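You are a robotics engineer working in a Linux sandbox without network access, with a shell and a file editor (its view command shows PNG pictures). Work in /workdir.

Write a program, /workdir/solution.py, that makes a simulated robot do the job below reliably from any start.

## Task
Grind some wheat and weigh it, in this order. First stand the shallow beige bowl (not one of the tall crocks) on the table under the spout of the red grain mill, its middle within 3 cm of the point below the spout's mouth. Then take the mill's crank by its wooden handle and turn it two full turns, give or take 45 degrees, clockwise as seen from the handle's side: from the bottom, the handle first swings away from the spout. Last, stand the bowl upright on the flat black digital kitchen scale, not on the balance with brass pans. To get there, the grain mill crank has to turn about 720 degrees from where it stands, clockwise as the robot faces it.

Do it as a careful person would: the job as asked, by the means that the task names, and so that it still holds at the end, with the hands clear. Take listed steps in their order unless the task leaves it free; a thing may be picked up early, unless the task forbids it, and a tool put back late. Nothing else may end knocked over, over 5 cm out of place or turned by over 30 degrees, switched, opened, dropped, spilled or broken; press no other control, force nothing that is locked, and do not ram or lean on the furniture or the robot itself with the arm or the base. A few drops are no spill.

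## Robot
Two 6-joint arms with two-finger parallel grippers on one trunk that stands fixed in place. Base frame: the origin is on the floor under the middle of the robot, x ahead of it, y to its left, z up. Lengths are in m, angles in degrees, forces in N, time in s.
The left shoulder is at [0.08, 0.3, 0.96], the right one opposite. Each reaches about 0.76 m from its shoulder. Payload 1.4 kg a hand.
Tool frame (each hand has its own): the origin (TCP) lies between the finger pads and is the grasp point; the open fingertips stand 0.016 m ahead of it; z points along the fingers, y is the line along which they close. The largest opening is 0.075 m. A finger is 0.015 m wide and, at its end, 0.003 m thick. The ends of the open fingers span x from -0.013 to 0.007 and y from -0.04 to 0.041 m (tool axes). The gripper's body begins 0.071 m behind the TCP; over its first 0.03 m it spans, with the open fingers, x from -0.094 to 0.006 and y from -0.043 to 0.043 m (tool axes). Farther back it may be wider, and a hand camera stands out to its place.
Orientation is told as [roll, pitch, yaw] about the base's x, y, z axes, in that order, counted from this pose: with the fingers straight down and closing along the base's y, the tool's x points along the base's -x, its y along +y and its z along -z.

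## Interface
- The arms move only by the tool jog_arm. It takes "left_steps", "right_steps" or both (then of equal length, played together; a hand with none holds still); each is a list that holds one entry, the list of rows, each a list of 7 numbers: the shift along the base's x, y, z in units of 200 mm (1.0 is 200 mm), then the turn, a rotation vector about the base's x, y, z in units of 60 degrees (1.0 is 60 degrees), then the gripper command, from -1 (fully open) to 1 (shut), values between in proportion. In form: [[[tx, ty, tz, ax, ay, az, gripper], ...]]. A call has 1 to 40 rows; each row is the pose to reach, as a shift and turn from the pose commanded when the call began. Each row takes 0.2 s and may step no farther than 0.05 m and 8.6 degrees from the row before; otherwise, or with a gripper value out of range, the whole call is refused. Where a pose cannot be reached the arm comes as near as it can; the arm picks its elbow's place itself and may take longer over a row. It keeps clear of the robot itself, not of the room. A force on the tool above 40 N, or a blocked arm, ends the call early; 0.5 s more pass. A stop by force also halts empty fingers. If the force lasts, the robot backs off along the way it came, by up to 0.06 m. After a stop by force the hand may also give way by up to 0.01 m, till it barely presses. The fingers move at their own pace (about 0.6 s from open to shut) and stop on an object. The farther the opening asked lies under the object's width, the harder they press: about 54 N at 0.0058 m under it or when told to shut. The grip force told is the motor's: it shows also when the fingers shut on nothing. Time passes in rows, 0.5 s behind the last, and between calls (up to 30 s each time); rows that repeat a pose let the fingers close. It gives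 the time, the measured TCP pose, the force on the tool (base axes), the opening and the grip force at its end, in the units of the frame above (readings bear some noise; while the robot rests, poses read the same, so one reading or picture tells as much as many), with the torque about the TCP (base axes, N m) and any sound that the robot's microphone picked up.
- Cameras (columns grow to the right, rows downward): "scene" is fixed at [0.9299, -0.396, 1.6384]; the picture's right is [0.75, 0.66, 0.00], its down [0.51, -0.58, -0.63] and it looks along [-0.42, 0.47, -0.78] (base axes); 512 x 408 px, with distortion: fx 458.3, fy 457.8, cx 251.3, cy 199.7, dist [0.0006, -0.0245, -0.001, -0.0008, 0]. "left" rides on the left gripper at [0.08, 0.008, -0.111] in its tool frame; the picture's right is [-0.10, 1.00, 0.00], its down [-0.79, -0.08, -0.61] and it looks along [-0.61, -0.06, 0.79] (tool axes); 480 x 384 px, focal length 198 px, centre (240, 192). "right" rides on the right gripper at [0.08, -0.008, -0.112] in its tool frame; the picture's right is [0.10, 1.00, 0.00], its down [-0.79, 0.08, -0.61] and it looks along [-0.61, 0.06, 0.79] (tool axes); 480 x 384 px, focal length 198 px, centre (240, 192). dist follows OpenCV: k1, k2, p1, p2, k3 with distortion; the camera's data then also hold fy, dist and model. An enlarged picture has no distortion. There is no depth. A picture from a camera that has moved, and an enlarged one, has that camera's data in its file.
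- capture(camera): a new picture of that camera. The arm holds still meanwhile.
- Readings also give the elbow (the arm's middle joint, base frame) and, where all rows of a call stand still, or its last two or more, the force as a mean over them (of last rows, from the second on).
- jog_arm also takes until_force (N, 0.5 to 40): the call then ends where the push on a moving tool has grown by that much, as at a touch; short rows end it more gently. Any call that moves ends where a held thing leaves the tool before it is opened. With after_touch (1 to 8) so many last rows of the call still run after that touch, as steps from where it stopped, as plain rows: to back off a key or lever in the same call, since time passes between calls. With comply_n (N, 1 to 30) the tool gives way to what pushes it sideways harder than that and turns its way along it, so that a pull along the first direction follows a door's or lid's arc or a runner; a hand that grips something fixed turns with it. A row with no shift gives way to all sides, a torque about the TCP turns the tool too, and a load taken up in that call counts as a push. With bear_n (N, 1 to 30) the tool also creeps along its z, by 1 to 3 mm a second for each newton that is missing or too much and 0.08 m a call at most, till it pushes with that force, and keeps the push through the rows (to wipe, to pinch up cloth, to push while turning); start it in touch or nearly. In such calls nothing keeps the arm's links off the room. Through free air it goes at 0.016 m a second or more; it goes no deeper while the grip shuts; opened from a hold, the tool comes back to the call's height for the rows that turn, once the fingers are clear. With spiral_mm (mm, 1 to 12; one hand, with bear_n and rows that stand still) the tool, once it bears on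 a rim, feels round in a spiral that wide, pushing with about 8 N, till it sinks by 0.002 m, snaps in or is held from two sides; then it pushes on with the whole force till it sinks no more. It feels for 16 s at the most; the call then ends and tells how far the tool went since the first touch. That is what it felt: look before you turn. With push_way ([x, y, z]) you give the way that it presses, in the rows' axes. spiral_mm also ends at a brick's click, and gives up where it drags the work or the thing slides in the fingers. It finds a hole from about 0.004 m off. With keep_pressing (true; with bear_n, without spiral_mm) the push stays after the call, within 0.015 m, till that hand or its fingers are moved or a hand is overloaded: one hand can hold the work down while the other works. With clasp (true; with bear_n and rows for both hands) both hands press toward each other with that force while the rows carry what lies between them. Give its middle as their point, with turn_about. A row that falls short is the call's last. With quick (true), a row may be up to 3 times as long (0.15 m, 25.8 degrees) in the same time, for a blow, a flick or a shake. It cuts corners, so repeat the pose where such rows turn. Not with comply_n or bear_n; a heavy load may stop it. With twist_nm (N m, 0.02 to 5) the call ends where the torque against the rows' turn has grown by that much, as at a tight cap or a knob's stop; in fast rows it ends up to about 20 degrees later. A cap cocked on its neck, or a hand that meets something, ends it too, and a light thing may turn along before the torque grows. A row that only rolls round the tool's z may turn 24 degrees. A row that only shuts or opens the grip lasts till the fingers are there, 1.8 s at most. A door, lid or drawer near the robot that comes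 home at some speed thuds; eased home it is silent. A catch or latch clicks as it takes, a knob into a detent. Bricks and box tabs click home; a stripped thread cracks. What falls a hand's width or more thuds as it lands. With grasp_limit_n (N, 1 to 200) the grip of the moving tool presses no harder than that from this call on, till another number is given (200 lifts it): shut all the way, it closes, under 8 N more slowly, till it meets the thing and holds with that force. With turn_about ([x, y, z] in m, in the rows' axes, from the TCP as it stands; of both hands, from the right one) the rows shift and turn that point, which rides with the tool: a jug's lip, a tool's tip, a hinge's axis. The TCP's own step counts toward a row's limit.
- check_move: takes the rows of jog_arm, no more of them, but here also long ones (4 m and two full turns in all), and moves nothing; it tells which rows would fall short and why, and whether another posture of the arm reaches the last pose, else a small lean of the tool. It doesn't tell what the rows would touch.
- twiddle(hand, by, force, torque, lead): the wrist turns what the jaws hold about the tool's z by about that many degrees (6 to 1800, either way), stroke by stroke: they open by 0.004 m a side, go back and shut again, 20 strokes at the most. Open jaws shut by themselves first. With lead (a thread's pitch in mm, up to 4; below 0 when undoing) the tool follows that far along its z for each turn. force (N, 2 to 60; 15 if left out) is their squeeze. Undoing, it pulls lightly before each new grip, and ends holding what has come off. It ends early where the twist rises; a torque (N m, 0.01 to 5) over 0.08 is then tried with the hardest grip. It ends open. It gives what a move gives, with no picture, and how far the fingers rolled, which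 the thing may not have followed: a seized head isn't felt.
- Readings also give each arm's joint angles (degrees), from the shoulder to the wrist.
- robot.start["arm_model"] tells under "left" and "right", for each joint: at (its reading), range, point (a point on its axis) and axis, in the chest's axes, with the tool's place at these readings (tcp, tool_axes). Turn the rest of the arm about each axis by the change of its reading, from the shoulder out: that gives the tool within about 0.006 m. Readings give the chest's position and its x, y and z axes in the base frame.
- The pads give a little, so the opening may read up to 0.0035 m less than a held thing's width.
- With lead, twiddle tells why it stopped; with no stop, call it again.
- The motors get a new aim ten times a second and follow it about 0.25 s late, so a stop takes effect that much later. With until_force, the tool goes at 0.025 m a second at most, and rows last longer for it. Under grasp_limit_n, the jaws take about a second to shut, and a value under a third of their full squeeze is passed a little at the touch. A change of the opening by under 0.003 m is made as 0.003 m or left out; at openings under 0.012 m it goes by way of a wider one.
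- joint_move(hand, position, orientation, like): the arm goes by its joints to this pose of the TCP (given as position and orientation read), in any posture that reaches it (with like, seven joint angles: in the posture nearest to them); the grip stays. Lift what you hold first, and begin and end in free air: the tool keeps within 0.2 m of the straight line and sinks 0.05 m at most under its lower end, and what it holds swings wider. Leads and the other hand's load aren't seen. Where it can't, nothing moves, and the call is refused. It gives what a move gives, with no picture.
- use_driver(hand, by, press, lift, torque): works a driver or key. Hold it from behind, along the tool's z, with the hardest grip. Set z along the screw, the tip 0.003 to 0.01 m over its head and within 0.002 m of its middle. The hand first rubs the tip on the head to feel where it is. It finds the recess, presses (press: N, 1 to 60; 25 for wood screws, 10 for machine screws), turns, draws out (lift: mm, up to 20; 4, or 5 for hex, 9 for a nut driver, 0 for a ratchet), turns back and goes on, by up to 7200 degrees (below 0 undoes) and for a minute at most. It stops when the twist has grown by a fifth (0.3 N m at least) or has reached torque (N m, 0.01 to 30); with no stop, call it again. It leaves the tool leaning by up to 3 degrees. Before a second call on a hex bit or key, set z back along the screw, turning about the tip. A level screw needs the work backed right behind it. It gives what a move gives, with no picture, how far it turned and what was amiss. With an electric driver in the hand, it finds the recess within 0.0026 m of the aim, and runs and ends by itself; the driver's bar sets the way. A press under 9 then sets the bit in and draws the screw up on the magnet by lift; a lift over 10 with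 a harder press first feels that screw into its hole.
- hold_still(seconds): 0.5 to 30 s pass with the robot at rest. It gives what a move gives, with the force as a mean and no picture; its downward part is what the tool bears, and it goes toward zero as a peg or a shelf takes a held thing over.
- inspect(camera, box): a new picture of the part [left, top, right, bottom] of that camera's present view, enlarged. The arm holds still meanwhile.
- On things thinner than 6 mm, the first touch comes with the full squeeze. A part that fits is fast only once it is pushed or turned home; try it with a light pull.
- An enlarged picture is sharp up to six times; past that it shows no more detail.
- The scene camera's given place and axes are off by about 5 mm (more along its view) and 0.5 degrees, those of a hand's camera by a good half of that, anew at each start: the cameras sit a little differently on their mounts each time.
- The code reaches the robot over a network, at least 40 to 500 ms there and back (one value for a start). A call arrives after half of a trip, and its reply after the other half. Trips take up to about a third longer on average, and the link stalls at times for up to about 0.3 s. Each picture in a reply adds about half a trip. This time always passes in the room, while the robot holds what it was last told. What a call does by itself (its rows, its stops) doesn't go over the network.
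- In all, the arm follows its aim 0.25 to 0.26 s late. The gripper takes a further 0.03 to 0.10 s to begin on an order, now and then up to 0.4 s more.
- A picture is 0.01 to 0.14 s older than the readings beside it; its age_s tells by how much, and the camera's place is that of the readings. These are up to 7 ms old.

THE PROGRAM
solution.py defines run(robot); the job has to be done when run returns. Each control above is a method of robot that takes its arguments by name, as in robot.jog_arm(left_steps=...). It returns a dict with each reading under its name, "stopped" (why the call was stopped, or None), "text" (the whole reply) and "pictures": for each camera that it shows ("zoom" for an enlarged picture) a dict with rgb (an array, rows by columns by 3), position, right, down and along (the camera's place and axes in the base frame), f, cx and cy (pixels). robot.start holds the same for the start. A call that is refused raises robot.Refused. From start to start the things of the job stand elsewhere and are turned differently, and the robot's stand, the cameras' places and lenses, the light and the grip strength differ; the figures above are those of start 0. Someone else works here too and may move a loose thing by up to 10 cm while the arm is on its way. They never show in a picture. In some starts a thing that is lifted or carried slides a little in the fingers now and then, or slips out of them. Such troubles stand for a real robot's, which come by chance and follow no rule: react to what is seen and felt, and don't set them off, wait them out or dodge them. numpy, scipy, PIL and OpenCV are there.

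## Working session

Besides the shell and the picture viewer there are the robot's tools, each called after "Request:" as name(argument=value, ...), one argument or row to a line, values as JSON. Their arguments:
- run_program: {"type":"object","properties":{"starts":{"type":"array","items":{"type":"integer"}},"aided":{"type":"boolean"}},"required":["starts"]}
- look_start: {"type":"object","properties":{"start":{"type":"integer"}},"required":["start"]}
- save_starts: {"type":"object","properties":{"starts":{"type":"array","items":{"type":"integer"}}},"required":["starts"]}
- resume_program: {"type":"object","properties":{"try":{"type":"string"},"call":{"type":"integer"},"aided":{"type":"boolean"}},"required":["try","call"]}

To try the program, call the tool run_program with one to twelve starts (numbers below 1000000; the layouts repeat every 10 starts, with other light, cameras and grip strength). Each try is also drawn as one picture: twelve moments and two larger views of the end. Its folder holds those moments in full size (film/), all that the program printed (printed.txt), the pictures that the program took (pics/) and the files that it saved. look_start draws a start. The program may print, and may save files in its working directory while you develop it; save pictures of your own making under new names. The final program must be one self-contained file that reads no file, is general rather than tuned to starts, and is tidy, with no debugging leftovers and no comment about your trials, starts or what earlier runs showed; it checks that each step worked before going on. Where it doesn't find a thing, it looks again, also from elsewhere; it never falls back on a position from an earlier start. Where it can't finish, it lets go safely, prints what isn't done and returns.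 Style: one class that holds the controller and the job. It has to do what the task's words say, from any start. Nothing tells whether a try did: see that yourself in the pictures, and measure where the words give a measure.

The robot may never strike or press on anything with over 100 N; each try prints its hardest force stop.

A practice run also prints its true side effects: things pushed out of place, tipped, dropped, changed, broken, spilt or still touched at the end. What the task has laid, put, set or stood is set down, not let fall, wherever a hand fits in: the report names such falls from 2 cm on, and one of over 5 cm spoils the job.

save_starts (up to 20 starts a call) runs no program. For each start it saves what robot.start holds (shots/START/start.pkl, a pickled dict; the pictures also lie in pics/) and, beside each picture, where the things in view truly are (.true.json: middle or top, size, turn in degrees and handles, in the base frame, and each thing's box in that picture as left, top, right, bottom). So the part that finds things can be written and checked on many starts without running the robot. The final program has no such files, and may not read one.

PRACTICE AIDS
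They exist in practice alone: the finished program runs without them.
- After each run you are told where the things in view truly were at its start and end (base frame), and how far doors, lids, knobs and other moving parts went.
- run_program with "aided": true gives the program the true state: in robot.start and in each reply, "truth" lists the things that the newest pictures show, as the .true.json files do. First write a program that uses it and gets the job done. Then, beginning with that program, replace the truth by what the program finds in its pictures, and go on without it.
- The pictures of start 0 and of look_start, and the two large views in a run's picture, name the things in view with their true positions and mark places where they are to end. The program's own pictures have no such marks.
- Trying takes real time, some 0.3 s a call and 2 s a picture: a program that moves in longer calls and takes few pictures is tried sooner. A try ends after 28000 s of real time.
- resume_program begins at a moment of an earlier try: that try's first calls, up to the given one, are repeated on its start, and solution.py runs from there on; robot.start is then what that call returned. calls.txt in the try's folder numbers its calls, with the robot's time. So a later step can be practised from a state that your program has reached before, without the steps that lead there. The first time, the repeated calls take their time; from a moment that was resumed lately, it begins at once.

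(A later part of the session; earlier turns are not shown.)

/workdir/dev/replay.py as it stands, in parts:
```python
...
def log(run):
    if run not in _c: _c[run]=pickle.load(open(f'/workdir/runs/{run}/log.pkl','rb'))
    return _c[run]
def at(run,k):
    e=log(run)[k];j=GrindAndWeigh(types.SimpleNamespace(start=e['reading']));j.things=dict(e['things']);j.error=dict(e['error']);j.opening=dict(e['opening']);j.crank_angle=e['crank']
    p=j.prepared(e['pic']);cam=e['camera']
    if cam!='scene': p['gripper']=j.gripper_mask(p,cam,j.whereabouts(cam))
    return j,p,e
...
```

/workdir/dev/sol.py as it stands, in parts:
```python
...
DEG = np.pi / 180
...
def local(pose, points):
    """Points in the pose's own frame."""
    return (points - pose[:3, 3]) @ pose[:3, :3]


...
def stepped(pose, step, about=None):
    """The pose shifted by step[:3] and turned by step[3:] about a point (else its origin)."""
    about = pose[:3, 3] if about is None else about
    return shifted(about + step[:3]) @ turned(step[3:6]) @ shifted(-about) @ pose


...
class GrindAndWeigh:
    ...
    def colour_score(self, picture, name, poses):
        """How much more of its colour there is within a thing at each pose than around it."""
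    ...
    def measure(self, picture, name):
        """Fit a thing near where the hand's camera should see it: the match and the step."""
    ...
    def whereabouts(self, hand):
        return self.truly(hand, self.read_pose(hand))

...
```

```bash
cd /workdir; for s in 28 24; do echo == $s; cut -c1-190 runs/013_start$s/log.txt | grep -v "^ *move\|locate scale\|settle True"; done
```

```text
== 28
[pic 0 call 1 scene] bowl [0.767, 0.143, 0.871] tilt 0 crank -0.0
locate mill any [0.557 0.323 1.04 ] tilt 0 match 0.93
[pic 1 call 2 scene] bowl [0.767, 0.143, 0.871] tilt 0 crank -0.0
locate bowl any [0.762 0.151 0.84 ] tilt 0 match 0.97
> bring_bowl 0.013
  [pic 2 call 3 scene] bowl [0.767, 0.143, 0.871] tilt 0 crank -0.0
  locate bowl near [0.762 0.151 0.84 ] tilt 0 match 0.97
  plan_carry left ease 0.69 tip [0. 0. 0. 0.] style 12 places 225..245 (call 3, t 0.0)
  plan_carry right ease -1.00 tip [0. 0. 0. 0.] style 6 places 0..0 (call 3, t 0.0)
  > carry_bowl left
      park right None P[ 0.082 -0.532  1.1  ] off[ 1 -3  2 -1  0  0] F[ 2 -2  3] w0.075 f0.0 (call 6, t 18.5)
      grip left 0.05 P[0.306 0.3   0.885] off[0 0 0 0 0 0] F[0 0 0] w0.05 f0.0 (call 7, t 19.8)
    go left True P[0.663 0.122 0.956] off[-4 -1  2  0  0  0] F[-8  1 -1] w0.05 f0.0 (call 9, t 30.6)
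    [pic 3 call 10 scene] bowl [0.767, 0.143, 0.871] tilt 0 crank -0.0
    locate bowl near [0.762 0.151 0.84 ] tilt 0 match 0.97
      [pic 4 call 11 left] bowl [0.767, 0.143, 0.871] tilt 0 crank -0.0
      measure bowl 0.85 [ 4.2 -6.  -2.4 -1.7 -0.1 -0.6  0. ]
    correct True shift [-3.2  7.  -0.6] turn [-0.9  1.4  0.8] crank 0.0 (call 11, t 30.6)
PEEK before [0.767, 0.143, 0.871] tilt 0 P[0.716 0.096 0.891] off[ 2  1  8  0 -1  0] F[-12   4  -1] w0.05 f0.1 call 16
      grip left 0.0044 P[0.718 0.097 0.894] off[ 4  2 11  0 -2  0] F[-6  1  1] w0.0044 f55.2 (call 17, t 39.2)
PEEK shut [0.765, 0.147, 0.873] tilt 3 P[0.718 0.097 0.894] off[ 4  2 11  0 -2  0] F[-6  1  1] w0.0044 f55.2 call 18
    pinch left True P[0.718 0.097 0.894] off[ 4  2 11  0 -2  0] F[-6  1  1] w0.0044 f55.2 (call 18, t 39.2)
PEEK held [0.76, 0.146, 0.873] tilt 3 P[0.714 0.096 0.899] off[ -9   4 -37   1   5   1] F[-2  1 -4] w0.0043 f54.7 call 23
PEEK held [0.731, 0.164, 0.875] tilt 4 P[0.695 0.111 0.901] off[-16  -1 -48   1   7   0] F[-2  0 -6] w0.0043 f55.2 call 28
PEEK held [0.706, 0.189, 0.88] tilt 3 P[0.679 0.128 0.905] off[-13   2 -24   0   5   0] F[-6  2 -2] w0.0043 f55.0 call 33
    hover left True P[0.679 0.128 0.905] off[-13   2 -24   0   5   0] F[-6  2 -2] w0.0043 f55.0 (call 33, t 58.2)
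      relax left None P[0.678 0.127 0.895] off[ 0 -1  0  0  0  0] F[ 3 -1  0] w0.0043 f54.9 (call 35, t 62.2)
    set_down left None P[0.678 0.127 0.895] off[ 0 -1  0  0  0  0] F[ 3 -1  0] w0.0043 f54.9 (call 35, t 62.2)
    [pic 5 call 36 scene] bowl [0.705, 0.189, 0.873] tilt 3 crank -0.0
    locate bowl near [0.7   0.201 0.84 ] tilt 0 match 0.96
    grip left 0.05 P[0.678 0.127 0.895] off[0 0 0 0 0 0] F[0 0 0] w0.05 f0.1 (call 37, t 64.8)
  park left None P[0.081 0.531 1.097] off[1 2 0 0 0 0] F[2 1 1] w0.05 f0.1 (call 43, t 92.3)
  [pic 6 call 44 scene] bowl [0.706, 0.188, 0.871] tilt 0 crank -0.0
  locate bowl near [0.701 0.197 0.84 ] tilt 0 match 0.96
bowl placed
== 24
[pic 0 call 1 scene] bowl [0.904, -0.306, 0.871] tilt 0 crank -0.0
locate mill any [0.685 0.031 1.04 ] tilt 0 match 0.92
[pic 1 call 2 scene] bowl [0.904, -0.306, 0.871] tilt 0 crank -0.0
locate bowl any [ 0.902 -0.306  0.84 ] tilt 0 match 0.96
> bring_bowl 0.013
  [pic 2 call 3 scene] bowl [0.904, -0.306, 0.871] tilt 0 crank -0.0
  locate bowl near [ 0.902 -0.306  0.84 ] tilt 0 match 0.96
  plan_carry left ease -1.00 tip [63. 63. 63. 63.] style 3 places 130..130 (call 3, t 0.0)
  plan_carry right ease 0.03 tip [63. 49. 35. 21.] style 4 places 155..170 (call 3, t 0.0)
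  stopover [ 0.666 -0.174  0.84 ] (call 3, t 0.0)
  plan_carry left ease -1.00 tip [42. 42. 42. 42.] style 13 places 185..200 (call 3, t 0.0)
  plan_carry right ease 0.06 tip [63. 49. 28. 14.] style 9 places 190..210 (call 3, t 0.0)
  > carry_bowl right
      park left None P[0.08  0.529 1.098] off[0 0 0 0 0 0] F[2 0 0] w0.0749 f0.1 (call 7, t 26.5)
      grip right 0.0502 P[ 0.29  -0.164  1.005] off[0 0 0 0 0 0] F[ 0  0 -1] w0.0502 f0.1 (call 8, t 27.8)
    go right True P[ 0.75  -0.321  0.914] off[ 1  3 10  0  0  0] F[0 0 2] w0.0502 f0.2 (call 11, t 40.5)
    [pic 3 call 12 scene] bowl [0.904, -0.306, 0.871] tilt 0 crank -0.0
    locate bowl near [ 0.902 -0.306  0.84 ] tilt 0 match 0.98
      [pic 4 call 13 right] bowl [0.904, -0.306, 0.871] tilt 0 crank -0.0
      measure bowl 1.00 [ 1.9 -4.2 12.4  5.3 -2.3 -0.7  0. ]
    correct True shift [-1.3  3.9 -6.4] turn [ 0.8 -0.2 -5.7] crank 0.0 (call 13, t 40.5)
        [pic 5 call 18 right] bowl [0.904, -0.306, 0.871] tilt 0 crank -0.0
        measure bowl 0.93 [-1.5  2.5  0.9  0.1  0.2  0.5  0. ]
      correct True shift [-0.7  0.6 -6.8] turn [ 0.6 -0.7 -5.7] crank 0.0 (call 18, t 45.1)
PEEK before [0.904, -0.306, 0.871] tilt 0 P[ 0.829 -0.316  0.894] off[ 0 -2  8  0 -1  0] F[-16  -1   3] w0.0502 f0.0 call 20
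      grip right 0.0036 P[ 0.827 -0.316  0.876] off[ -3  -2 -10   0   2   0] F[-4  0  0] w0.0036 f55.5 (call 21, t 48.1)
PEEK shut [0.895, -0.306, 0.903] tilt 55 P[ 0.827 -0.316  0.876] off[ -3  -2 -10   0   2   0] F[-4  0  0] w0.0036 f55.5 call 22
    pinch right True P[ 0.827 -0.316  0.876] off[ -3  -2 -10   0   2   0] F[-4  0  0] w0.0036 f55.5 (call 22, t 48.1)
PEEK held [0.896, -0.304, 0.922] tilt 56 P[ 0.829 -0.315  0.896] off[ -7  -1 -49  -1   9   0] F[-12   0  -1] w0.0036 f54.6 call 26
PEEK held [0.793, -0.239, 0.888] tilt 23 P[ 0.72  -0.258  0.899] off[-18  -3 -33  -1   6   1] F[-16  -2  -3] w0.0036 f55.1 call 30
PEEK held [0.661, -0.175, 0.875] tilt 6 P[ 0.604 -0.206  0.917] off[-10  -5 -17  -1   4   0] F[8 2 0] w0.0036 f54.3 call 35
    hover right True P[ 0.604 -0.206  0.917] off[-10  -5 -17  -1   4   0] F[8 2 0] w0.0036 f54.3 (call 35, t 65.6)
      relax right None P[ 0.603 -0.207  0.914] off[ 0 -1  1  0  0  0] F[3 0 1] w0.0036 f55.1 (call 37, t 68.4)
    set_down right None P[ 0.603 -0.207  0.914] off[ 0 -1  1  0  0  0] F[3 0 1] w0.0036 f55.1 (call 37, t 68.4)
    grip right 0.0505 P[ 0.602 -0.207  0.912] off[-1 -1 -1  0  0  0] F[-1  0  0] w0.0505 f0.0 (call 38, t 69.5)
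  park right None P[ 0.081 -0.529  1.099] off[1 0 1 0 0 0] F[ 1 -1  2] w0.0505 f0.1 (call 43, t 91.1)
  [pic 6 call 44 scene] bowl [0.66, -0.178, 0.871] tilt 0 crank -0.0
  locate bowl near [ 0.66  -0.179  0.84 ] tilt 0 match 0.95
  plan_carry left ease -1.00 tip [0. 0. 0. 0.] style 6 places 85..85 (call 44, t 91.1)
  plan_carry right ease 0.94 tip [0. 0. 0. 0.] style 11 places 260..260 (call 44, t 91.1)
  > carry_bowl right
    go right True P[ 0.612 -0.262  0.976] off[ 1  0  8  0 -1  0] F[-8 -1 -2] w0.0505 f0.1 (call 48, t 109.0)
    [pic 7 call 49 scene] bowl [0.66, -0.178, 0.871] tilt 0 crank -0.0
    locate bowl near [ 0.66  -0.179  0.84 ] tilt 0 match 0.98
      [pic 8 call 50 right] bowl [0.66, -0.178, 0.871] tilt 0 crank -0.0
      measure bowl 0.95 [ -2.7   0.1 -10.   -0.5  -2.4  -0.3   0. ]
    correct True shift [ 1.6  1.3 -2.7] turn [ 1.   1.7 -5.3] crank 0.0 (call 50, t 109.0)
PEEK before [0.66, -0.178, 0.871] tilt 0 P[ 0.644 -0.248  0.896] off[ 1 -2  6  0 -1  0] F[-2  0  1] w0.0505 f0.2 call 56
      grip right 0.0069 P[ 0.645 -0.246  0.897] off[ 1  0  8  0 -1  0] F[-4  0  0] w0.0069 f54.3 (call 57, t 115.9)
PEEK shut [0.657, -0.181, 0.871] tilt 0 P[ 0.645 -0.246  0.897] off[ 1  0  8  0 -1  0] F[-4  0  0] w0.0069 f54.3 call 58
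    pinch right True P[ 0.645 -0.246  0.897] off[ 1  0  8  0 -1  0] F[-4  0  0] w0.0069 f54.3 (call 58, t 115.9)
PEEK held [0.652, -0.184, 0.873] tilt 3 P[ 0.642 -0.25   0.904] off[-14  -4 -34  -1   6   0] F[-1 -1 -3] w0.0069 f55.0 call 63
PEEK held [0.677, -0.179, 0.878] tilt 3 P[ 0.665 -0.242  0.909] off[-13  -5 -23  -2   4   0] F[-3 -1 -2] w0.0069 f54.7 call 66
PEEK held [0.702, -0.172, 0.878] tilt 3 P[ 0.69  -0.235  0.909] off[-13  -6 -23  -2   4   0] F[-11  -2  -5] w0.0069 f54.9 call 68
    hover right True P[ 0.69  -0.235  0.909] off[-13  -6 -23  -2   4   0] F[-11  -2  -5] w0.0069 f54.9 (call 68, t 126.2)
      relax right None P[ 0.69  -0.234  0.901] off[0 0 1 0 0 0] F[ 3 -1 -2] w0.0069 f54.8 (call 70, t 129.4)
    set_down right None P[ 0.69  -0.234  0.901] off[0 0 1 0 0 0] F[ 3 -1 -2] w0.0069 f54.8 (call 70, t 129.4)
    [pic 9 call 71 scene] bowl [0.703, -0.17, 0.872] tilt 2 crank -0.0
    locate bowl near [ 0.702 -0.169  0.84 ] tilt 0 match 1.00
    grip right 0.0502 P[ 0.691 -0.235  0.901] off[0 0 0 0 0 0] F[1 0 0] w0.0502 f0.0 (call 72, t 130.5)
  park right None P[ 0.081 -0.531  1.101] off[ 1 -2  3  0  0  0] F[ 2 -2  1] w0.0502 f0.0 (call 77, t 151.0)
  [pic 10 call 78 scene] bowl [0.703, -0.171, 0.871] tilt 0 crank -0.0
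  locate bowl near [ 0.702 -0.172  0.84 ] tilt 0 match 0.96
bowl placed
```

```bash
cd /workdir; for s in 39 32; do echo == $s; cut -c1-190 runs/013_start$s/log.txt | grep  "PEEK\|plan_carry\|scene\]"; done; ls runs/013_start24/pics; cat dev/mont.py
```

```text
== 39
[pic 0 call 1 scene] bowl [0.823, -0.273, 0.871] tilt 0 crank -0.0
[pic 1 call 2 scene] bowl [0.823, -0.273, 0.871] tilt 0 crank -0.0
  [pic 2 call 3 scene] bowl [0.823, -0.273, 0.871] tilt 0 crank -0.0
  plan_carry left ease -1.00 tip [21. 21. 21. 21.] style 13 places 195..195 (call 3, t 0.0)
  plan_carry right ease 0.51 tip [21. 14. 14.  7.] style 5 places 150..160 (call 3, t 0.0)
    [pic 3 call 10 scene] bowl [0.823, -0.273, 0.871] tilt 0 crank -0.0
PEEK before [0.823, -0.273, 0.871] tilt 0 P[ 0.759 -0.236  0.899] off[ 0 -2  7  0 -1  0] F[-9  0 -1] w0.05 f0.0 call 19
PEEK shut [0.814, -0.279, 0.88] tilt 15 P[ 0.756 -0.236  0.892] off[-4 -2  0  0  1  0] F[-5  0  0] w0.0049 f58.7 call 21
PEEK held [0.818, -0.276, 0.882] tilt 16 P[ 0.759 -0.235  0.894] off[-14  -1 -41   1   8  -1] F[-1  0 -2] w0.0049 f58.0 call 26
PEEK held [0.779, -0.208, 0.884] tilt 9 P[ 0.716 -0.177  0.904] off[-14  -4 -49   0   8  -1] F[ 6  0 -2] w0.0049 f57.9 call 30
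PEEK held [0.734, -0.13, 0.886] tilt 4 P[ 0.675 -0.103  0.919] off[-13  -1 -19  -1   5  -1] F[-3  0  0] w0.0049 f58.1 call 35
    [pic 6 call 38 scene] bowl [0.735, -0.13, 0.873] tilt 4 crank -0.0
  [pic 7 call 45 scene] bowl [0.733, -0.13, 0.871] tilt 0 crank -0.0
== 32
[pic 0 call 1 scene] bowl [0.762, -0.084, 0.871] tilt 0 crank -0.0
[pic 1 call 2 scene] bowl [0.762, -0.084, 0.871] tilt 0 crank -0.0
  [pic 2 call 3 scene] bowl [0.762, -0.084, 0.871] tilt 0 crank -0.0
  plan_carry left ease -1.00 tip [7. 7. 7. 0.] style 13 places 190..245 (call 3, t 0.0)
  plan_carry right ease 0.74 tip [7. 0. 0. 0.] style 12 places 250..250 (call 3, t 0.0)
    [pic 3 call 10 scene] bowl [0.762, -0.084, 0.871] tilt 0 crank -0.0
PEEK before [0.762, -0.084, 0.871] tilt 0 P[ 0.735 -0.147  0.884] off[0 1 8 0 0 0] F[-12  -4   0] w0.0499 f0.1 call 18
PEEK shut [0.753, -0.083, 0.874] tilt 4 P[ 0.737 -0.145  0.887] off[ 2  3 11  1 -1  0] F[-3 -1  1] w0.0047 f50.4 call 20
PEEK held [0.75, -0.085, 0.873] tilt 3 P[ 0.735 -0.147  0.89 ] off[-14  -6 -39  -3   6   0] F[ 6  2 -2] w0.0047 f49.5 call 25
PEEK held [0.635, -0.058, 0.874] tilt 4 P[ 0.618 -0.116  0.899] off[-10  -8 -35  -3   6   0] F[ 6  2 -6] w0.0047 f49.7 call 28
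PEEK held [0.502, -0.022, 0.88] tilt 4 P[ 0.486 -0.083  0.904] off[-13 -10 -26  -4   5   1] F[ 2  2 -2] w0.0047 f50.5 call 31
    [pic 5 call 34 scene] bowl [0.502, -0.022, 0.873] tilt 3 crank -0.0
    plan_carry right ease 0.96 tip [0. 0. 0. 0.] style 12 places 250..250 (call 34, t 54.3)
PEEK held [0.499, -0.023, 0.888] tilt 5 P[ 0.484 -0.084  0.913] off[-11  -7 -22  -3   4   0] F[ 0  1 -2] w0.0047 f49.9 call 37
PEEK held [0.502, -0.021, 0.889] tilt 4 P[ 0.488 -0.084  0.913] off[-16  -9 -20  -4   5   1] F[-3 -1 -2] w0.0047 f49.3 call 40
PEEK held [0.507, -0.022, 0.884] tilt 4 P[ 0.493 -0.085  0.908] off[-16 -10 -25  -4   5   1] F[-3 -1 -2] w0.0047 f49.9 call 42
    [pic 6 call 45 scene] bowl [0.506, -0.023, 0.874] tilt 4 crank -0.0
  [pic 7 call 52 scene] bowl [0.505, -0.025, 0.871] tilt 0 crank -0.0
000_left.json
000_left.png
000_right.json
000_right.png
000_scene.json
000_scene.png
001_scene.json
001_scene.png
002_scene.json
002_scene.png
003_scene.json
003_scene.png
017_scene.json
017_scene.png
018_right.json
018_right.png
023_right.json
023_right.png
026_zoom.json
026_zoom.png
028_zoom.json
028_zoom.png
032_zoom.json
032_zoom.png
037_zoom.json
037_zoom.png
043_zoom.json
043_zoom.png
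056_scene.json
056_scene.png
064_scene.json
064_scene.png
065_right.json
065_right.png
071_zoom.json
071_zoom.png
074_zoom.json
074_zoom.png
079_zoom.json
079_zoom.png
083_zoom.json
083_zoom.png
085_zoom.json
085_zoom.png
089_scene.json
089_scene.png
098_scene.json
098_scene.png
import pickle,sys,numpy as np,cv2
def mont(ims,path,cols=3,w=512,h=410):
    ims=[cv2.resize(np.ascontiguousarray(i),(w,h),interpolation=cv2.INTER_AREA) if i.shape[:2]!=(h,w) else i for i in ims]
    while len(ims)%cols: ims.append(ims[0]*0)
    cv2.imwrite(path,np.vstack([np.hstack(ims[i:i+cols]) for i in range(0,len(ims),cols)])[:,:,::-1])
if __name__=='__main__':
    L=pickle.load(open(sys.argv[1]+'/log.pkl','rb'))
    P=[(t,c,p) for t,r in L for c,p in r.get('pictures',{}).items()]
    print([(i,t,c) for i,(t,c,p) in enumerate(P)])
    idx=eval(sys.argv[2]) if len(sys.argv)>2 else range(len(P))
    mont([P[i][2]['rgb'] for i in idx],'/workdir/pics/mont.png',int(sys.argv[3]) if len(sys.argv)>3 else 3)
```

```bash
cd /workdir; grep -B8 -A3 "correct False" runs/012_start21/log.txt | cut -c1-180; for s in 21 22 26 27 29; do echo == $s; grep -h "measure" runs/012_start$s/log.txt | awk '{printf "%s:%s ", substr($2,1,1), $3}'; echo; grep "plan_stroke" runs/012_start$s/log.txt | awk '{printf "%s ", $4}'; echo; done; grep -n "scene\]\|carry\|locate" runs/012_start22/log.txt | tail -32 | cut -c1-150
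```

```text
    grip left 0.0231 P[0.457 0.351 1.125] off[-2 -1  0  0  0  0] F[-2  0  0] w0.0231 f59.5 (call 67, t 164.1)
    move left True P[0.461 0.484 0.922] off[ 3 -7  1 -2 -1 -1] F[ 3 -2  0] w0.0234 f58.7 (call 68, t 169.8)
    move left True P[0.46  0.542 0.947] off[ 3 -7 -5 -2  0 -1] F[ 0 -6 -1] w0.0234 f58.9 (call 69, t 171.8)
    relax left None P[0.46  0.541 0.947] off[ 0 -1  0  0  0  0] F[1 0 0] w0.0234 f58.8 (call 70, t 172.8)
    grip left 0.0747 P[0.46  0.542 0.947] off[0 0 0 0 0 0] F[-1 -1 -1] w0.0747 f0.0 (call 71, t 174.2)
    move left True P[0.393 0.531 0.947] off[ 2  0 -4 -1  0  0] F[ 3  2 -3] w0.0747 f0.1 (call 72, t 176.1)
      [pic 15 call 73 left] bowl [0.661, 0.32, 0.871] tilt 0 crank 392.3
      measure mill 0.70 [11.7 12.8  0.8  0.1 -4.  -3.4 -4.6]
    correct False shift [ 3.  -6.5 -6.2] turn [-0.8 -2.1 -3.8] crank 397.4 (call 73, t 176.1)
  [pic 16 call 74 scene] bowl [0.661, 0.32, 0.871] tilt 0 crank 392.3
  locate bowl near [0.657 0.315 0.84 ] tilt 0 match 0.96
  plan_stroke left to 580 (call 74, t 176.1)
== 21
b:0.90 m:0.79 m:0.85 m:0.74 m:0.80 m:0.74 m:0.70 m:0.81 m:0.78 m:0.78 m:0.76 b:0.92 
170 230 400 580 720 
== 22
b:0.80 b:0.80 m:0.75 m:0.80 m:0.82 m:0.84 m:0.84 m:0.87 m:0.90 m:0.88 m:0.83 m:0.85 m:0.83 m:0.84 m:0.82 m:0.80 m:0.82 m:0.82 b:0.76 
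50 120 190 310 420 490 570 720 
== 26
b:0.74 m:0.87 m:0.89 m:0.86 m:0.85 m:0.86 m:0.87 m:0.86 m:0.81 b:0.91 
160 350 540 720 
== 27
b:0.92 m:0.81 m:0.84 m:0.87 m:0.83 m:0.82 m:0.85 m:0.84 m:0.82 b:0.93 
190 360 550 720 
== 29
b:0.94 b:0.96 b:0.94 m:0.82 m:0.82 m:0.79 m:0.78 m:0.84 m:0.83 m:0.79 m:0.73 m:0.83 m:0.71 b:0.87 
140 320 490 580 720 
119:  [pic 16 call 84 scene] bowl [0.511, -0.017, 0.871] tilt 0 crank 119.1
120:  locate bowl near [ 0.511 -0.026  0.84 ] tilt 0 match 0.97
139:  [pic 19 call 99 scene] bowl [0.511, -0.017, 0.871] tilt 0 crank 190.3
140:  locate bowl near [ 0.512 -0.025  0.84 ] tilt 0 match 0.97
161:  [pic 22 call 114 scene] bowl [0.511, -0.017, 0.871] tilt 0 crank 309.5
162:  locate bowl near [ 0.511 -0.026  0.84 ] tilt 0 match 0.97
183:  [pic 25 call 129 scene] bowl [0.511, -0.017, 0.871] tilt 0 crank 421.4
184:  locate bowl near [ 0.512 -0.025  0.84 ] tilt 0 match 0.98
203:  [pic 28 call 143 scene] bowl [0.511, -0.017, 0.871] tilt 0 crank 489.3
204:  locate bowl near [ 0.512 -0.026  0.84 ] tilt 0 match 0.98
224:  [pic 31 call 159 scene] bowl [0.511, -0.017, 0.871] tilt 0 crank 569.2
225:  locate bowl near [ 0.511 -0.026  0.84 ] tilt 0 match 0.98
248:  [pic 34 call 175 scene] bowl [0.511, -0.017, 0.871] tilt 0 crank 719.0
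249:  locate bowl near [ 0.512 -0.025  0.84 ] tilt 0 match 0.97
250:  locate scale near [ 0.61  -0.326  0.84 ] tilt 0 match 0.98
251:  plan_carry left ease -1.00 style 6 places 26..15 (call 175, t 472.7)
252:  plan_carry right ease 0.99 style 12 places 47..43 (call 175, t 472.7)
253:  > carry_bowl right 12
256:    [pic 35 call 186 scene] bowl [0.511, -0.017, 0.871] tilt 0 crank 719.0
257:    locate bowl near [ 0.512 -0.025  0.84 ] tilt 0 match 0.98
278:    [pic 37 call 198 scene] bowl [0.592, -0.313, 0.903] tilt 2 crank 719.0
279:    locate scale near [ 0.61  -0.326  0.84 ] tilt 0 match 0.96
282:    [pic 38 call 201 scene] bowl [0.588, -0.313, 0.89] tilt 2 crank 719.0
283:    locate bowl near [ 0.588 -0.319  0.858] tilt 0 match 0.92
284:    plan_carry right ease 0.99 style 12 places 43..43 (call 201, t 556.6)
297:    [pic 39 call 210 scene] bowl [0.593, -0.321, 0.902] tilt 2 crank 719.0
298:    locate scale near [ 0.61  -0.326  0.84 ] tilt 0 match 0.97
301:    [pic 40 call 213 scene] bowl [0.592, -0.32, 0.89] tilt 3 crank 719.0
302:    locate bowl near [ 0.592 -0.325  0.858] tilt 0 match 0.94
306:  [pic 41 call 220 scene] bowl [0.591, -0.321, 0.889] tilt 0 crank 719.0
307:  locate bowl near [ 0.591 -0.327  0.858] tilt 0 match 0.97
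308:  locate scale near [ 0.61  -0.326  0.84 ] tilt 0 match 0.96
```

```bash
cd /workdir/dev; cat t13.py replay.py
```

```text
# perturbation test of measure()
from replay import *
rng=np.random.default_rng(1)
items=[]
runs=sys.argv[1].split(',');reps=int(sys.argv[2])
for run in runs:
    for k,e in enumerate(log(run)):
        if 'fit' not in e: continue
        name=e['fit'][0];j,p,e=at(run,k)
        tr={t['name']:t for t in e['truth']}
        if 'grain mill crank' in tr and name=='mill': j.crank_angle=float(tr['grain mill crank']['now'])*DEG
        t0=time.time();m,st=j.measure(p,name);dt=time.time()-t0
        T=stepped(j.things[name],st,p['position']);ca=j.crank_angle
        tcp=j.whereabouts(e['camera'])[:3,3];ref=local(T,tcp);out=[]
        for r in range(reps):
            d=rng.normal(size=6)*np.array([.012,.012,.01,2.5*DEG,2.5*DEG,2.5*DEG])
            j.things[name]=stepped(T,d,tcp);j.crank_angle=ca+rng.normal()*4*DEG
            m2,st2=j.measure(p,name);T2=stepped(j.things[name],st2,p['position'])
            err=local(T2,tcp)-ref
            if name=='bowl': err=np.array([np.hypot(*local(T2,tcp)[:2])-np.hypot(*ref[:2]),err[2]])
            out.append(f'{m2:.2f}/{np.linalg.norm(err)*1e3:2.0f}')
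        print(run,k,name,f"was {e['fit'][1]:.2f} now {m:.2f}",(st*MM).round(0),f'{dt:.1f}s',' '.join(out),flush=True)
# rebuild the job's state at a logged picture
import sys,pickle,types,time
from sol import *
from mont import mont
np.set_printoptions(suppress=True,linewidth=200,precision=3)
MM=np.array([1e3]*3+[1/DEG]*4)
_c={}
def log(run):
    if run not in _c: _c[run]=pickle.load(open(f'/workdir/runs/{run}/log.pkl','rb'))
    return _c[run]
def at(run,k):
    e=log(run)[k];j=GrindAndWeigh(types.SimpleNamespace(start=e['reading']));j.things=dict(e['things']);j.error=dict(e['error']);j.opening=dict(e['opening']);j.crank_angle=e['crank']
    p=j.prepared(e['pic']);cam=e['camera']
    if cam!='scene': p['gripper']=j.gripper_mask(p,cam,j.whereabouts(cam))
    return j,p,e
def draw(j,p,im,name,T,col,S=1,ang=0):
    pts,px,n,m,share=j.outline(p,name,T,ang)
    if len(px)==0: return
    d,st=j.find_edges(p,px,n,2)
    for u,ok in zip(px,(abs(d)<1.3)&(st>0.045)): cv2.circle(im,tuple(((u+0.5)*S-0.5).round().astype(int)),1,col if ok or col!=(0,255,0) else (255,0,255),-1)
def show(run,k,S=2,refit=False,name=None):
    j,p,e=at(run,k);im=cv2.resize(p['rgb'],None,fx=S,fy=S,interpolation=cv2.INTER_CUBIC)
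    if 'gripper' in p: im[cv2.resize(cv2.morphologyEx(p['gripper'],cv2.MORPH_GRADIENT,np.ones((2,2))),None,fx=S,fy=S)>.5]=(255,255,0)
    if 'fit' in e or name:
        if refit: name=name or e['fit'][0];m,st=j.measure(p,name);print(run,k,name,round(m,2),(st*MM).round(1))
        else: name,m,st=e['fit']
        draw(j,p,im,name,j.things[name],(0,128,255),S,j.crank_angle);draw(j,p,im,name,stepped(j.things[name],st,p['position']),(0,255,0),S,j.crank_angle+st[6])
    for n,T in e.get('found',{}).items(): draw(j,p,im,n,T,(0,255,0),S,j.crank_angle)
    cv2.putText(im,f'{run} {k}',(5,25),0,.8,(255,255,255),2);return im
if __name__=='__main__':
    items=[(r,k) for r,ks in zip(sys.argv[1::2],sys.argv[2::2]) for k in eval(ks)]
    import os
    ims=[show(r,k,refit='REFIT' in os.environ) for r,k in items];n=2 if len(ims)<=4 else 3;w=900 if n==2 else 640
    mont(ims,'../pics/mont.png',n,w,w*4//5)
```

```bash
cd /workdir/dev; export OMP_NUM_THREADS=1; python3 - <<'E'
import pickle,glob
L=[]
for r in sorted(glob.glob('../runs/01[123]*')):
    for k,e in enumerate(pickle.load(open(r+'/log.pkl','rb'))):
        if 'fit' in e: L.append((round(e['fit'][1],2),e['fit'][0],r[8:],k))
L.sort();print(len(L),L[:14])
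E
python3 replay.py 012_start21 '[15,11]' 012_start29 '[19]' 012_start26 '[4]'; grep -n "pic.*left" ../runs/012_start29/log.txt | tail -4
```

```text
139 [(np.float64(0.7), 'mill', '012_start21', 15), (np.float64(0.71), 'mill', '012_start29', 25), (np.float64(0.73), 'mill', '012_start29', 22), (np.float64(0.74), 'bowl', '012_start26', 4), (np.float64(0.74), 'bowl', '012_start28', 6), (np.float64(0.74), 'mill', '011_start2', 27), (np.float64(0.74), 'mill', '012_start21', 11), (np.float64(0.74), 'mill', '012_start21', 14), (np.float64(0.75), 'mill', '011_start2', 12), (np.float64(0.75), 'mill', '011_start2', 13), (np.float64(0.75), 'mill', '012_start22', 11), (np.float64(0.76), 'bowl', '012_start22', 36), (np.float64(0.76), 'bowl', '012_start28', 12), (np.float64(0.76), 'mill', '011_start2', 44)]
156:      [pic 21 call 108 left] bowl [0.747, -0.128, 0.871] tilt 0 crank 486.5
170:      [pic 22 call 118 left] bowl [0.747, -0.128, 0.871] tilt 0 crank 579.4
178:      [pic 24 call 122 left] bowl [0.747, -0.128, 0.871] tilt 0 crank 579.4
192:      [pic 25 call 132 left] bowl [0.747, -0.128, 0.871] tilt 0 crank 725.9
```

```bash
cd /workdir/dev; export OMP_NUM_THREADS=1; python3 replay.py 012_start21 '[15]' 012_start29 '[25]' 012_start26 '[4]' 012_start28 '[6]'
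```

```text
(no output)
```

View /workdir/pics/mont.png

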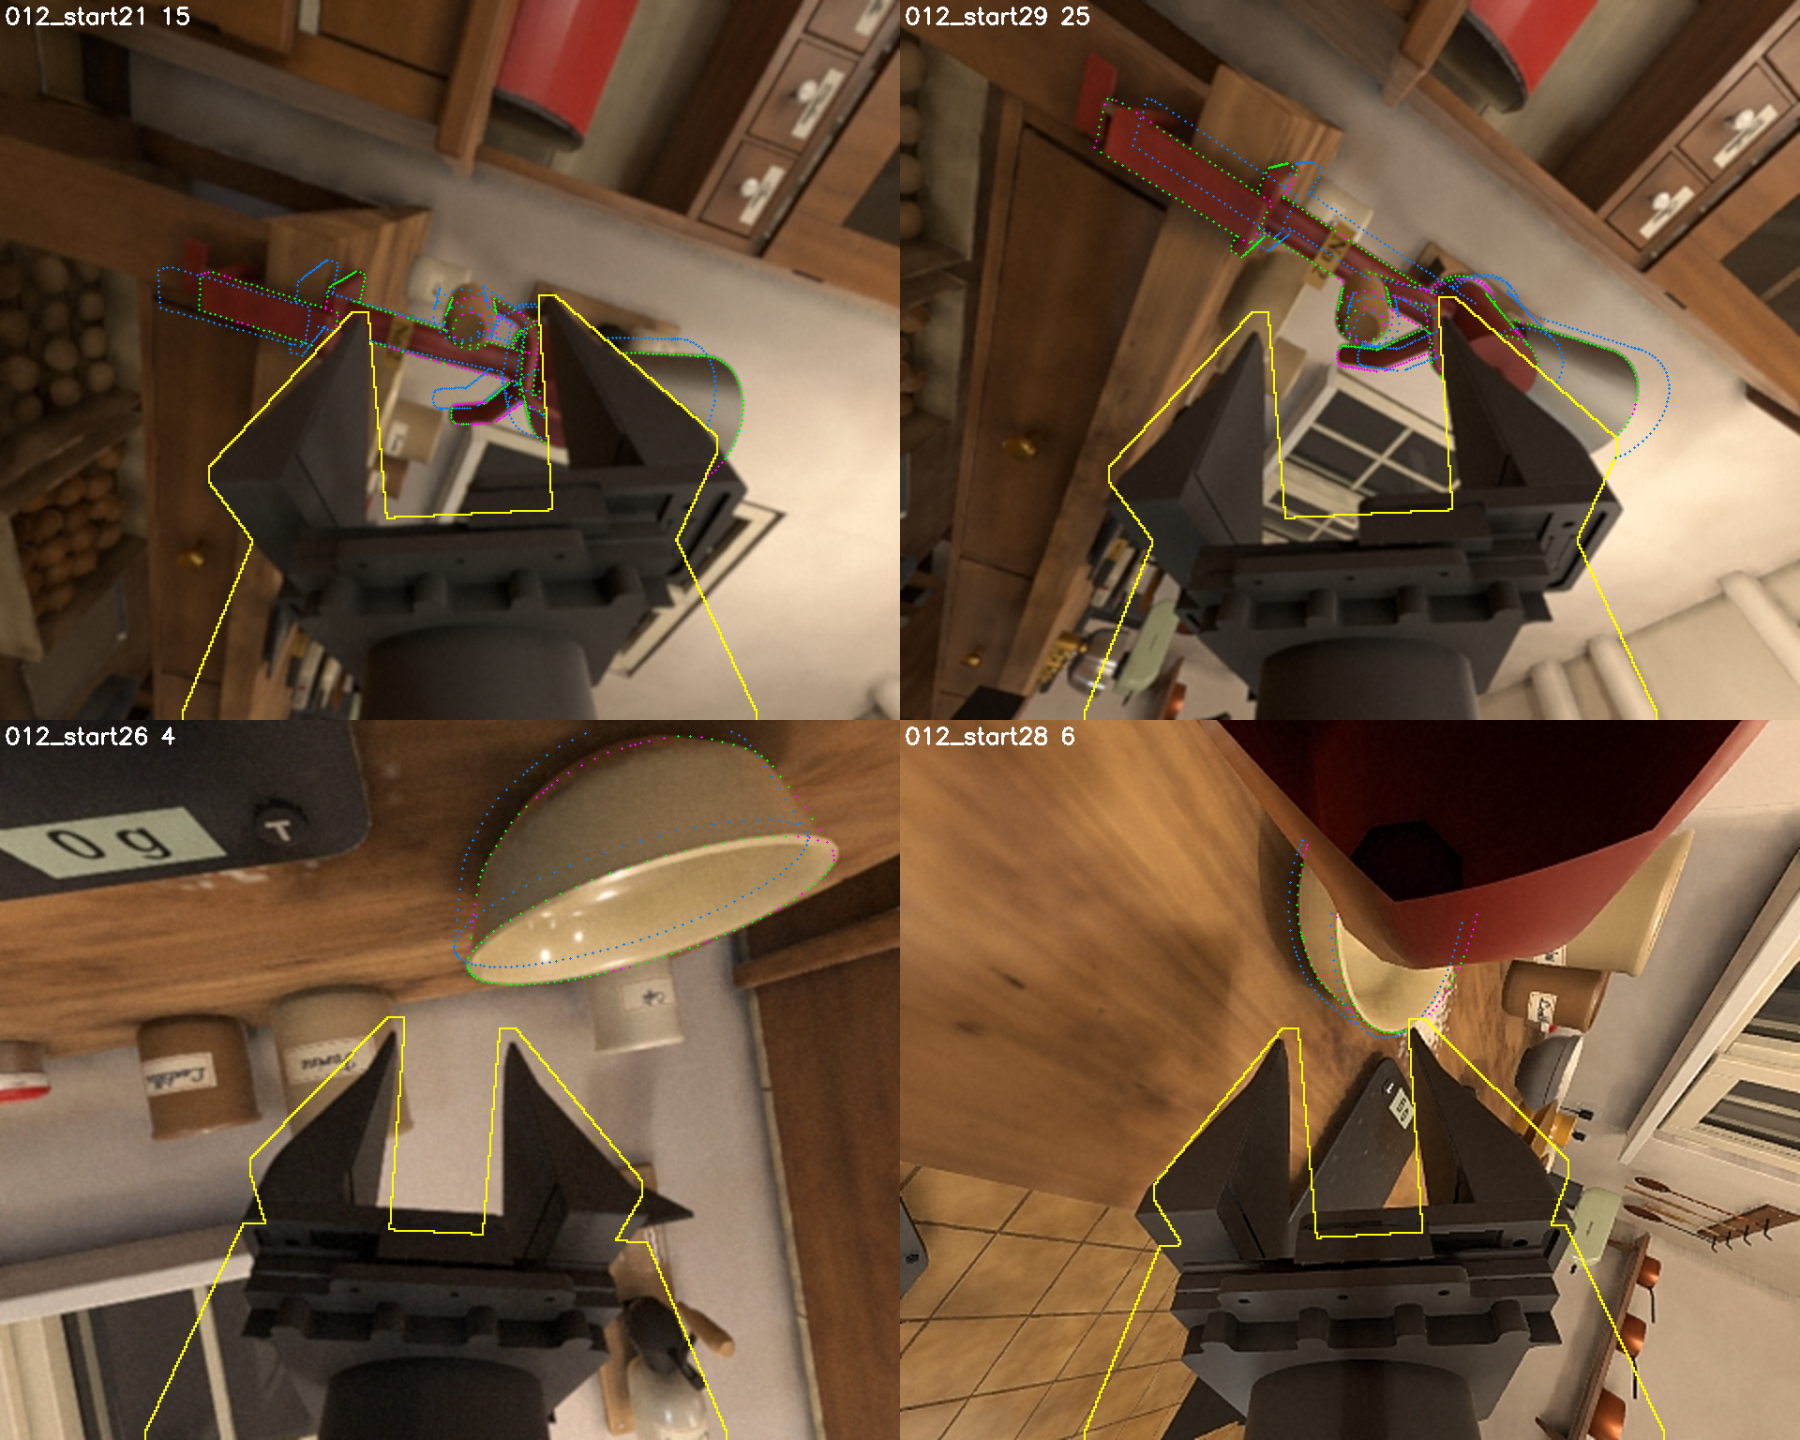

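```bash
cd /workdir/dev; export OMP_NUM_THREADS=1; cat > t24.py <<'E'
# scores of wrong fits
from replay import *
import glob
def one(a):
    run,k=a;rng=np.random.default_rng(k);j,p,e=at(run,k);name,m,st=e['fit']
    T=stepped(j.things[name],st,p['position']);ca=j.crank_angle+st[6]
    tcp=j.whereabouts(e['camera'])[:3,3];ref=local(T,tcp);out=[]
    for r in range(2):
        d=rng.normal(size=6)*np.array([.025,.025,.02,4*DEG,4*DEG,4*DEG])
        j.things[name]=stepped(T,d,tcp);j.crank_angle=ca+rng.normal()*15*DEG
        m2,st2=j.measure(p,name);T2=stepped(j.things[name],st2,p['position']);err=local(T2,tcp)-ref
        if name=='bowl': err=np.array([np.hypot(*local(T2,tcp)[:2])-np.hypot(*ref[:2]),err[2]])
        out.append((name,round(m2,2),round(np.linalg.norm(err)*1e3),round((j.crank_angle+st2[6]-ca)/DEG) if name=='mill' else 0,run,k,round(float(j.colour_score(p,name,T2)),2)))
    return out
items=[(r[8:],k) for r in sorted(glob.glob('../runs/01[23]*')) for k,e in enumerate(log(r[8:])) if 'fit' in e]
from multiprocessing import Pool
R=sum(Pool(2).map(one,items,1),[])
for name in ('mill','bowl'):
    good=sorted(float(r[1]) for r in R if r[0]==name and r[2]<=8 and abs(r[3])<8);bad=sorted([r for r in R if r[0]==name and not(r[2]<=8 and abs(r[3])<8)],key=lambda r:-r[1])
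    print(name,len(good),good[:10]);print(len(bad));[print('  ',b) for b in bad[:14]]
E
time python3 t24.py
```

```text
mill 94 [0.68, 0.69, 0.71, 0.72, 0.73, 0.74, 0.75, 0.75, 0.75, 0.76]
10
   ('mill', np.float64(0.79), 12, -4, '012_start22', 32, 0.48)
   ('mill', np.float64(0.75), 3, -9, '012_start27', 8, 0.87)
   ('mill', np.float64(0.7), 20, -8, '012_start29', 18, 0.76)
   ('mill', np.float64(0.67), 13, 4, '012_start29', 25, 0.76)
   ('mill', np.float64(0.66), 16, -8, '012_start26', 8, 0.82)
   ('mill', np.float64(0.63), 16, 1, '012_start22', 11, 0.74)
   ('mill', np.float64(0.49), 34, 3, '012_start21', 18, 0.63)
   ('mill', np.float64(0.39), 39, 20, '012_start21', 18, 0.36)
   ('mill', np.float64(0.38), 69, 42, '012_start29', 21, -0.19)
   ('mill', np.float64(0.26), 51, 15, '012_start29', 22, -0.05)
bowl 46 [0.65, 0.73, 0.74, 0.74, 0.76, 0.76, 0.77, 0.77, 0.77, 0.77]
2
   ('bowl', np.float64(0.77), 14, 0, '013_start39', 5, 0.21)
   ('bowl', np.float64(0.48), 89, 0, '012_start28', 13, 0.61)
real	2m18.328s
user	4m25.452s
sys	0m7.022s
```

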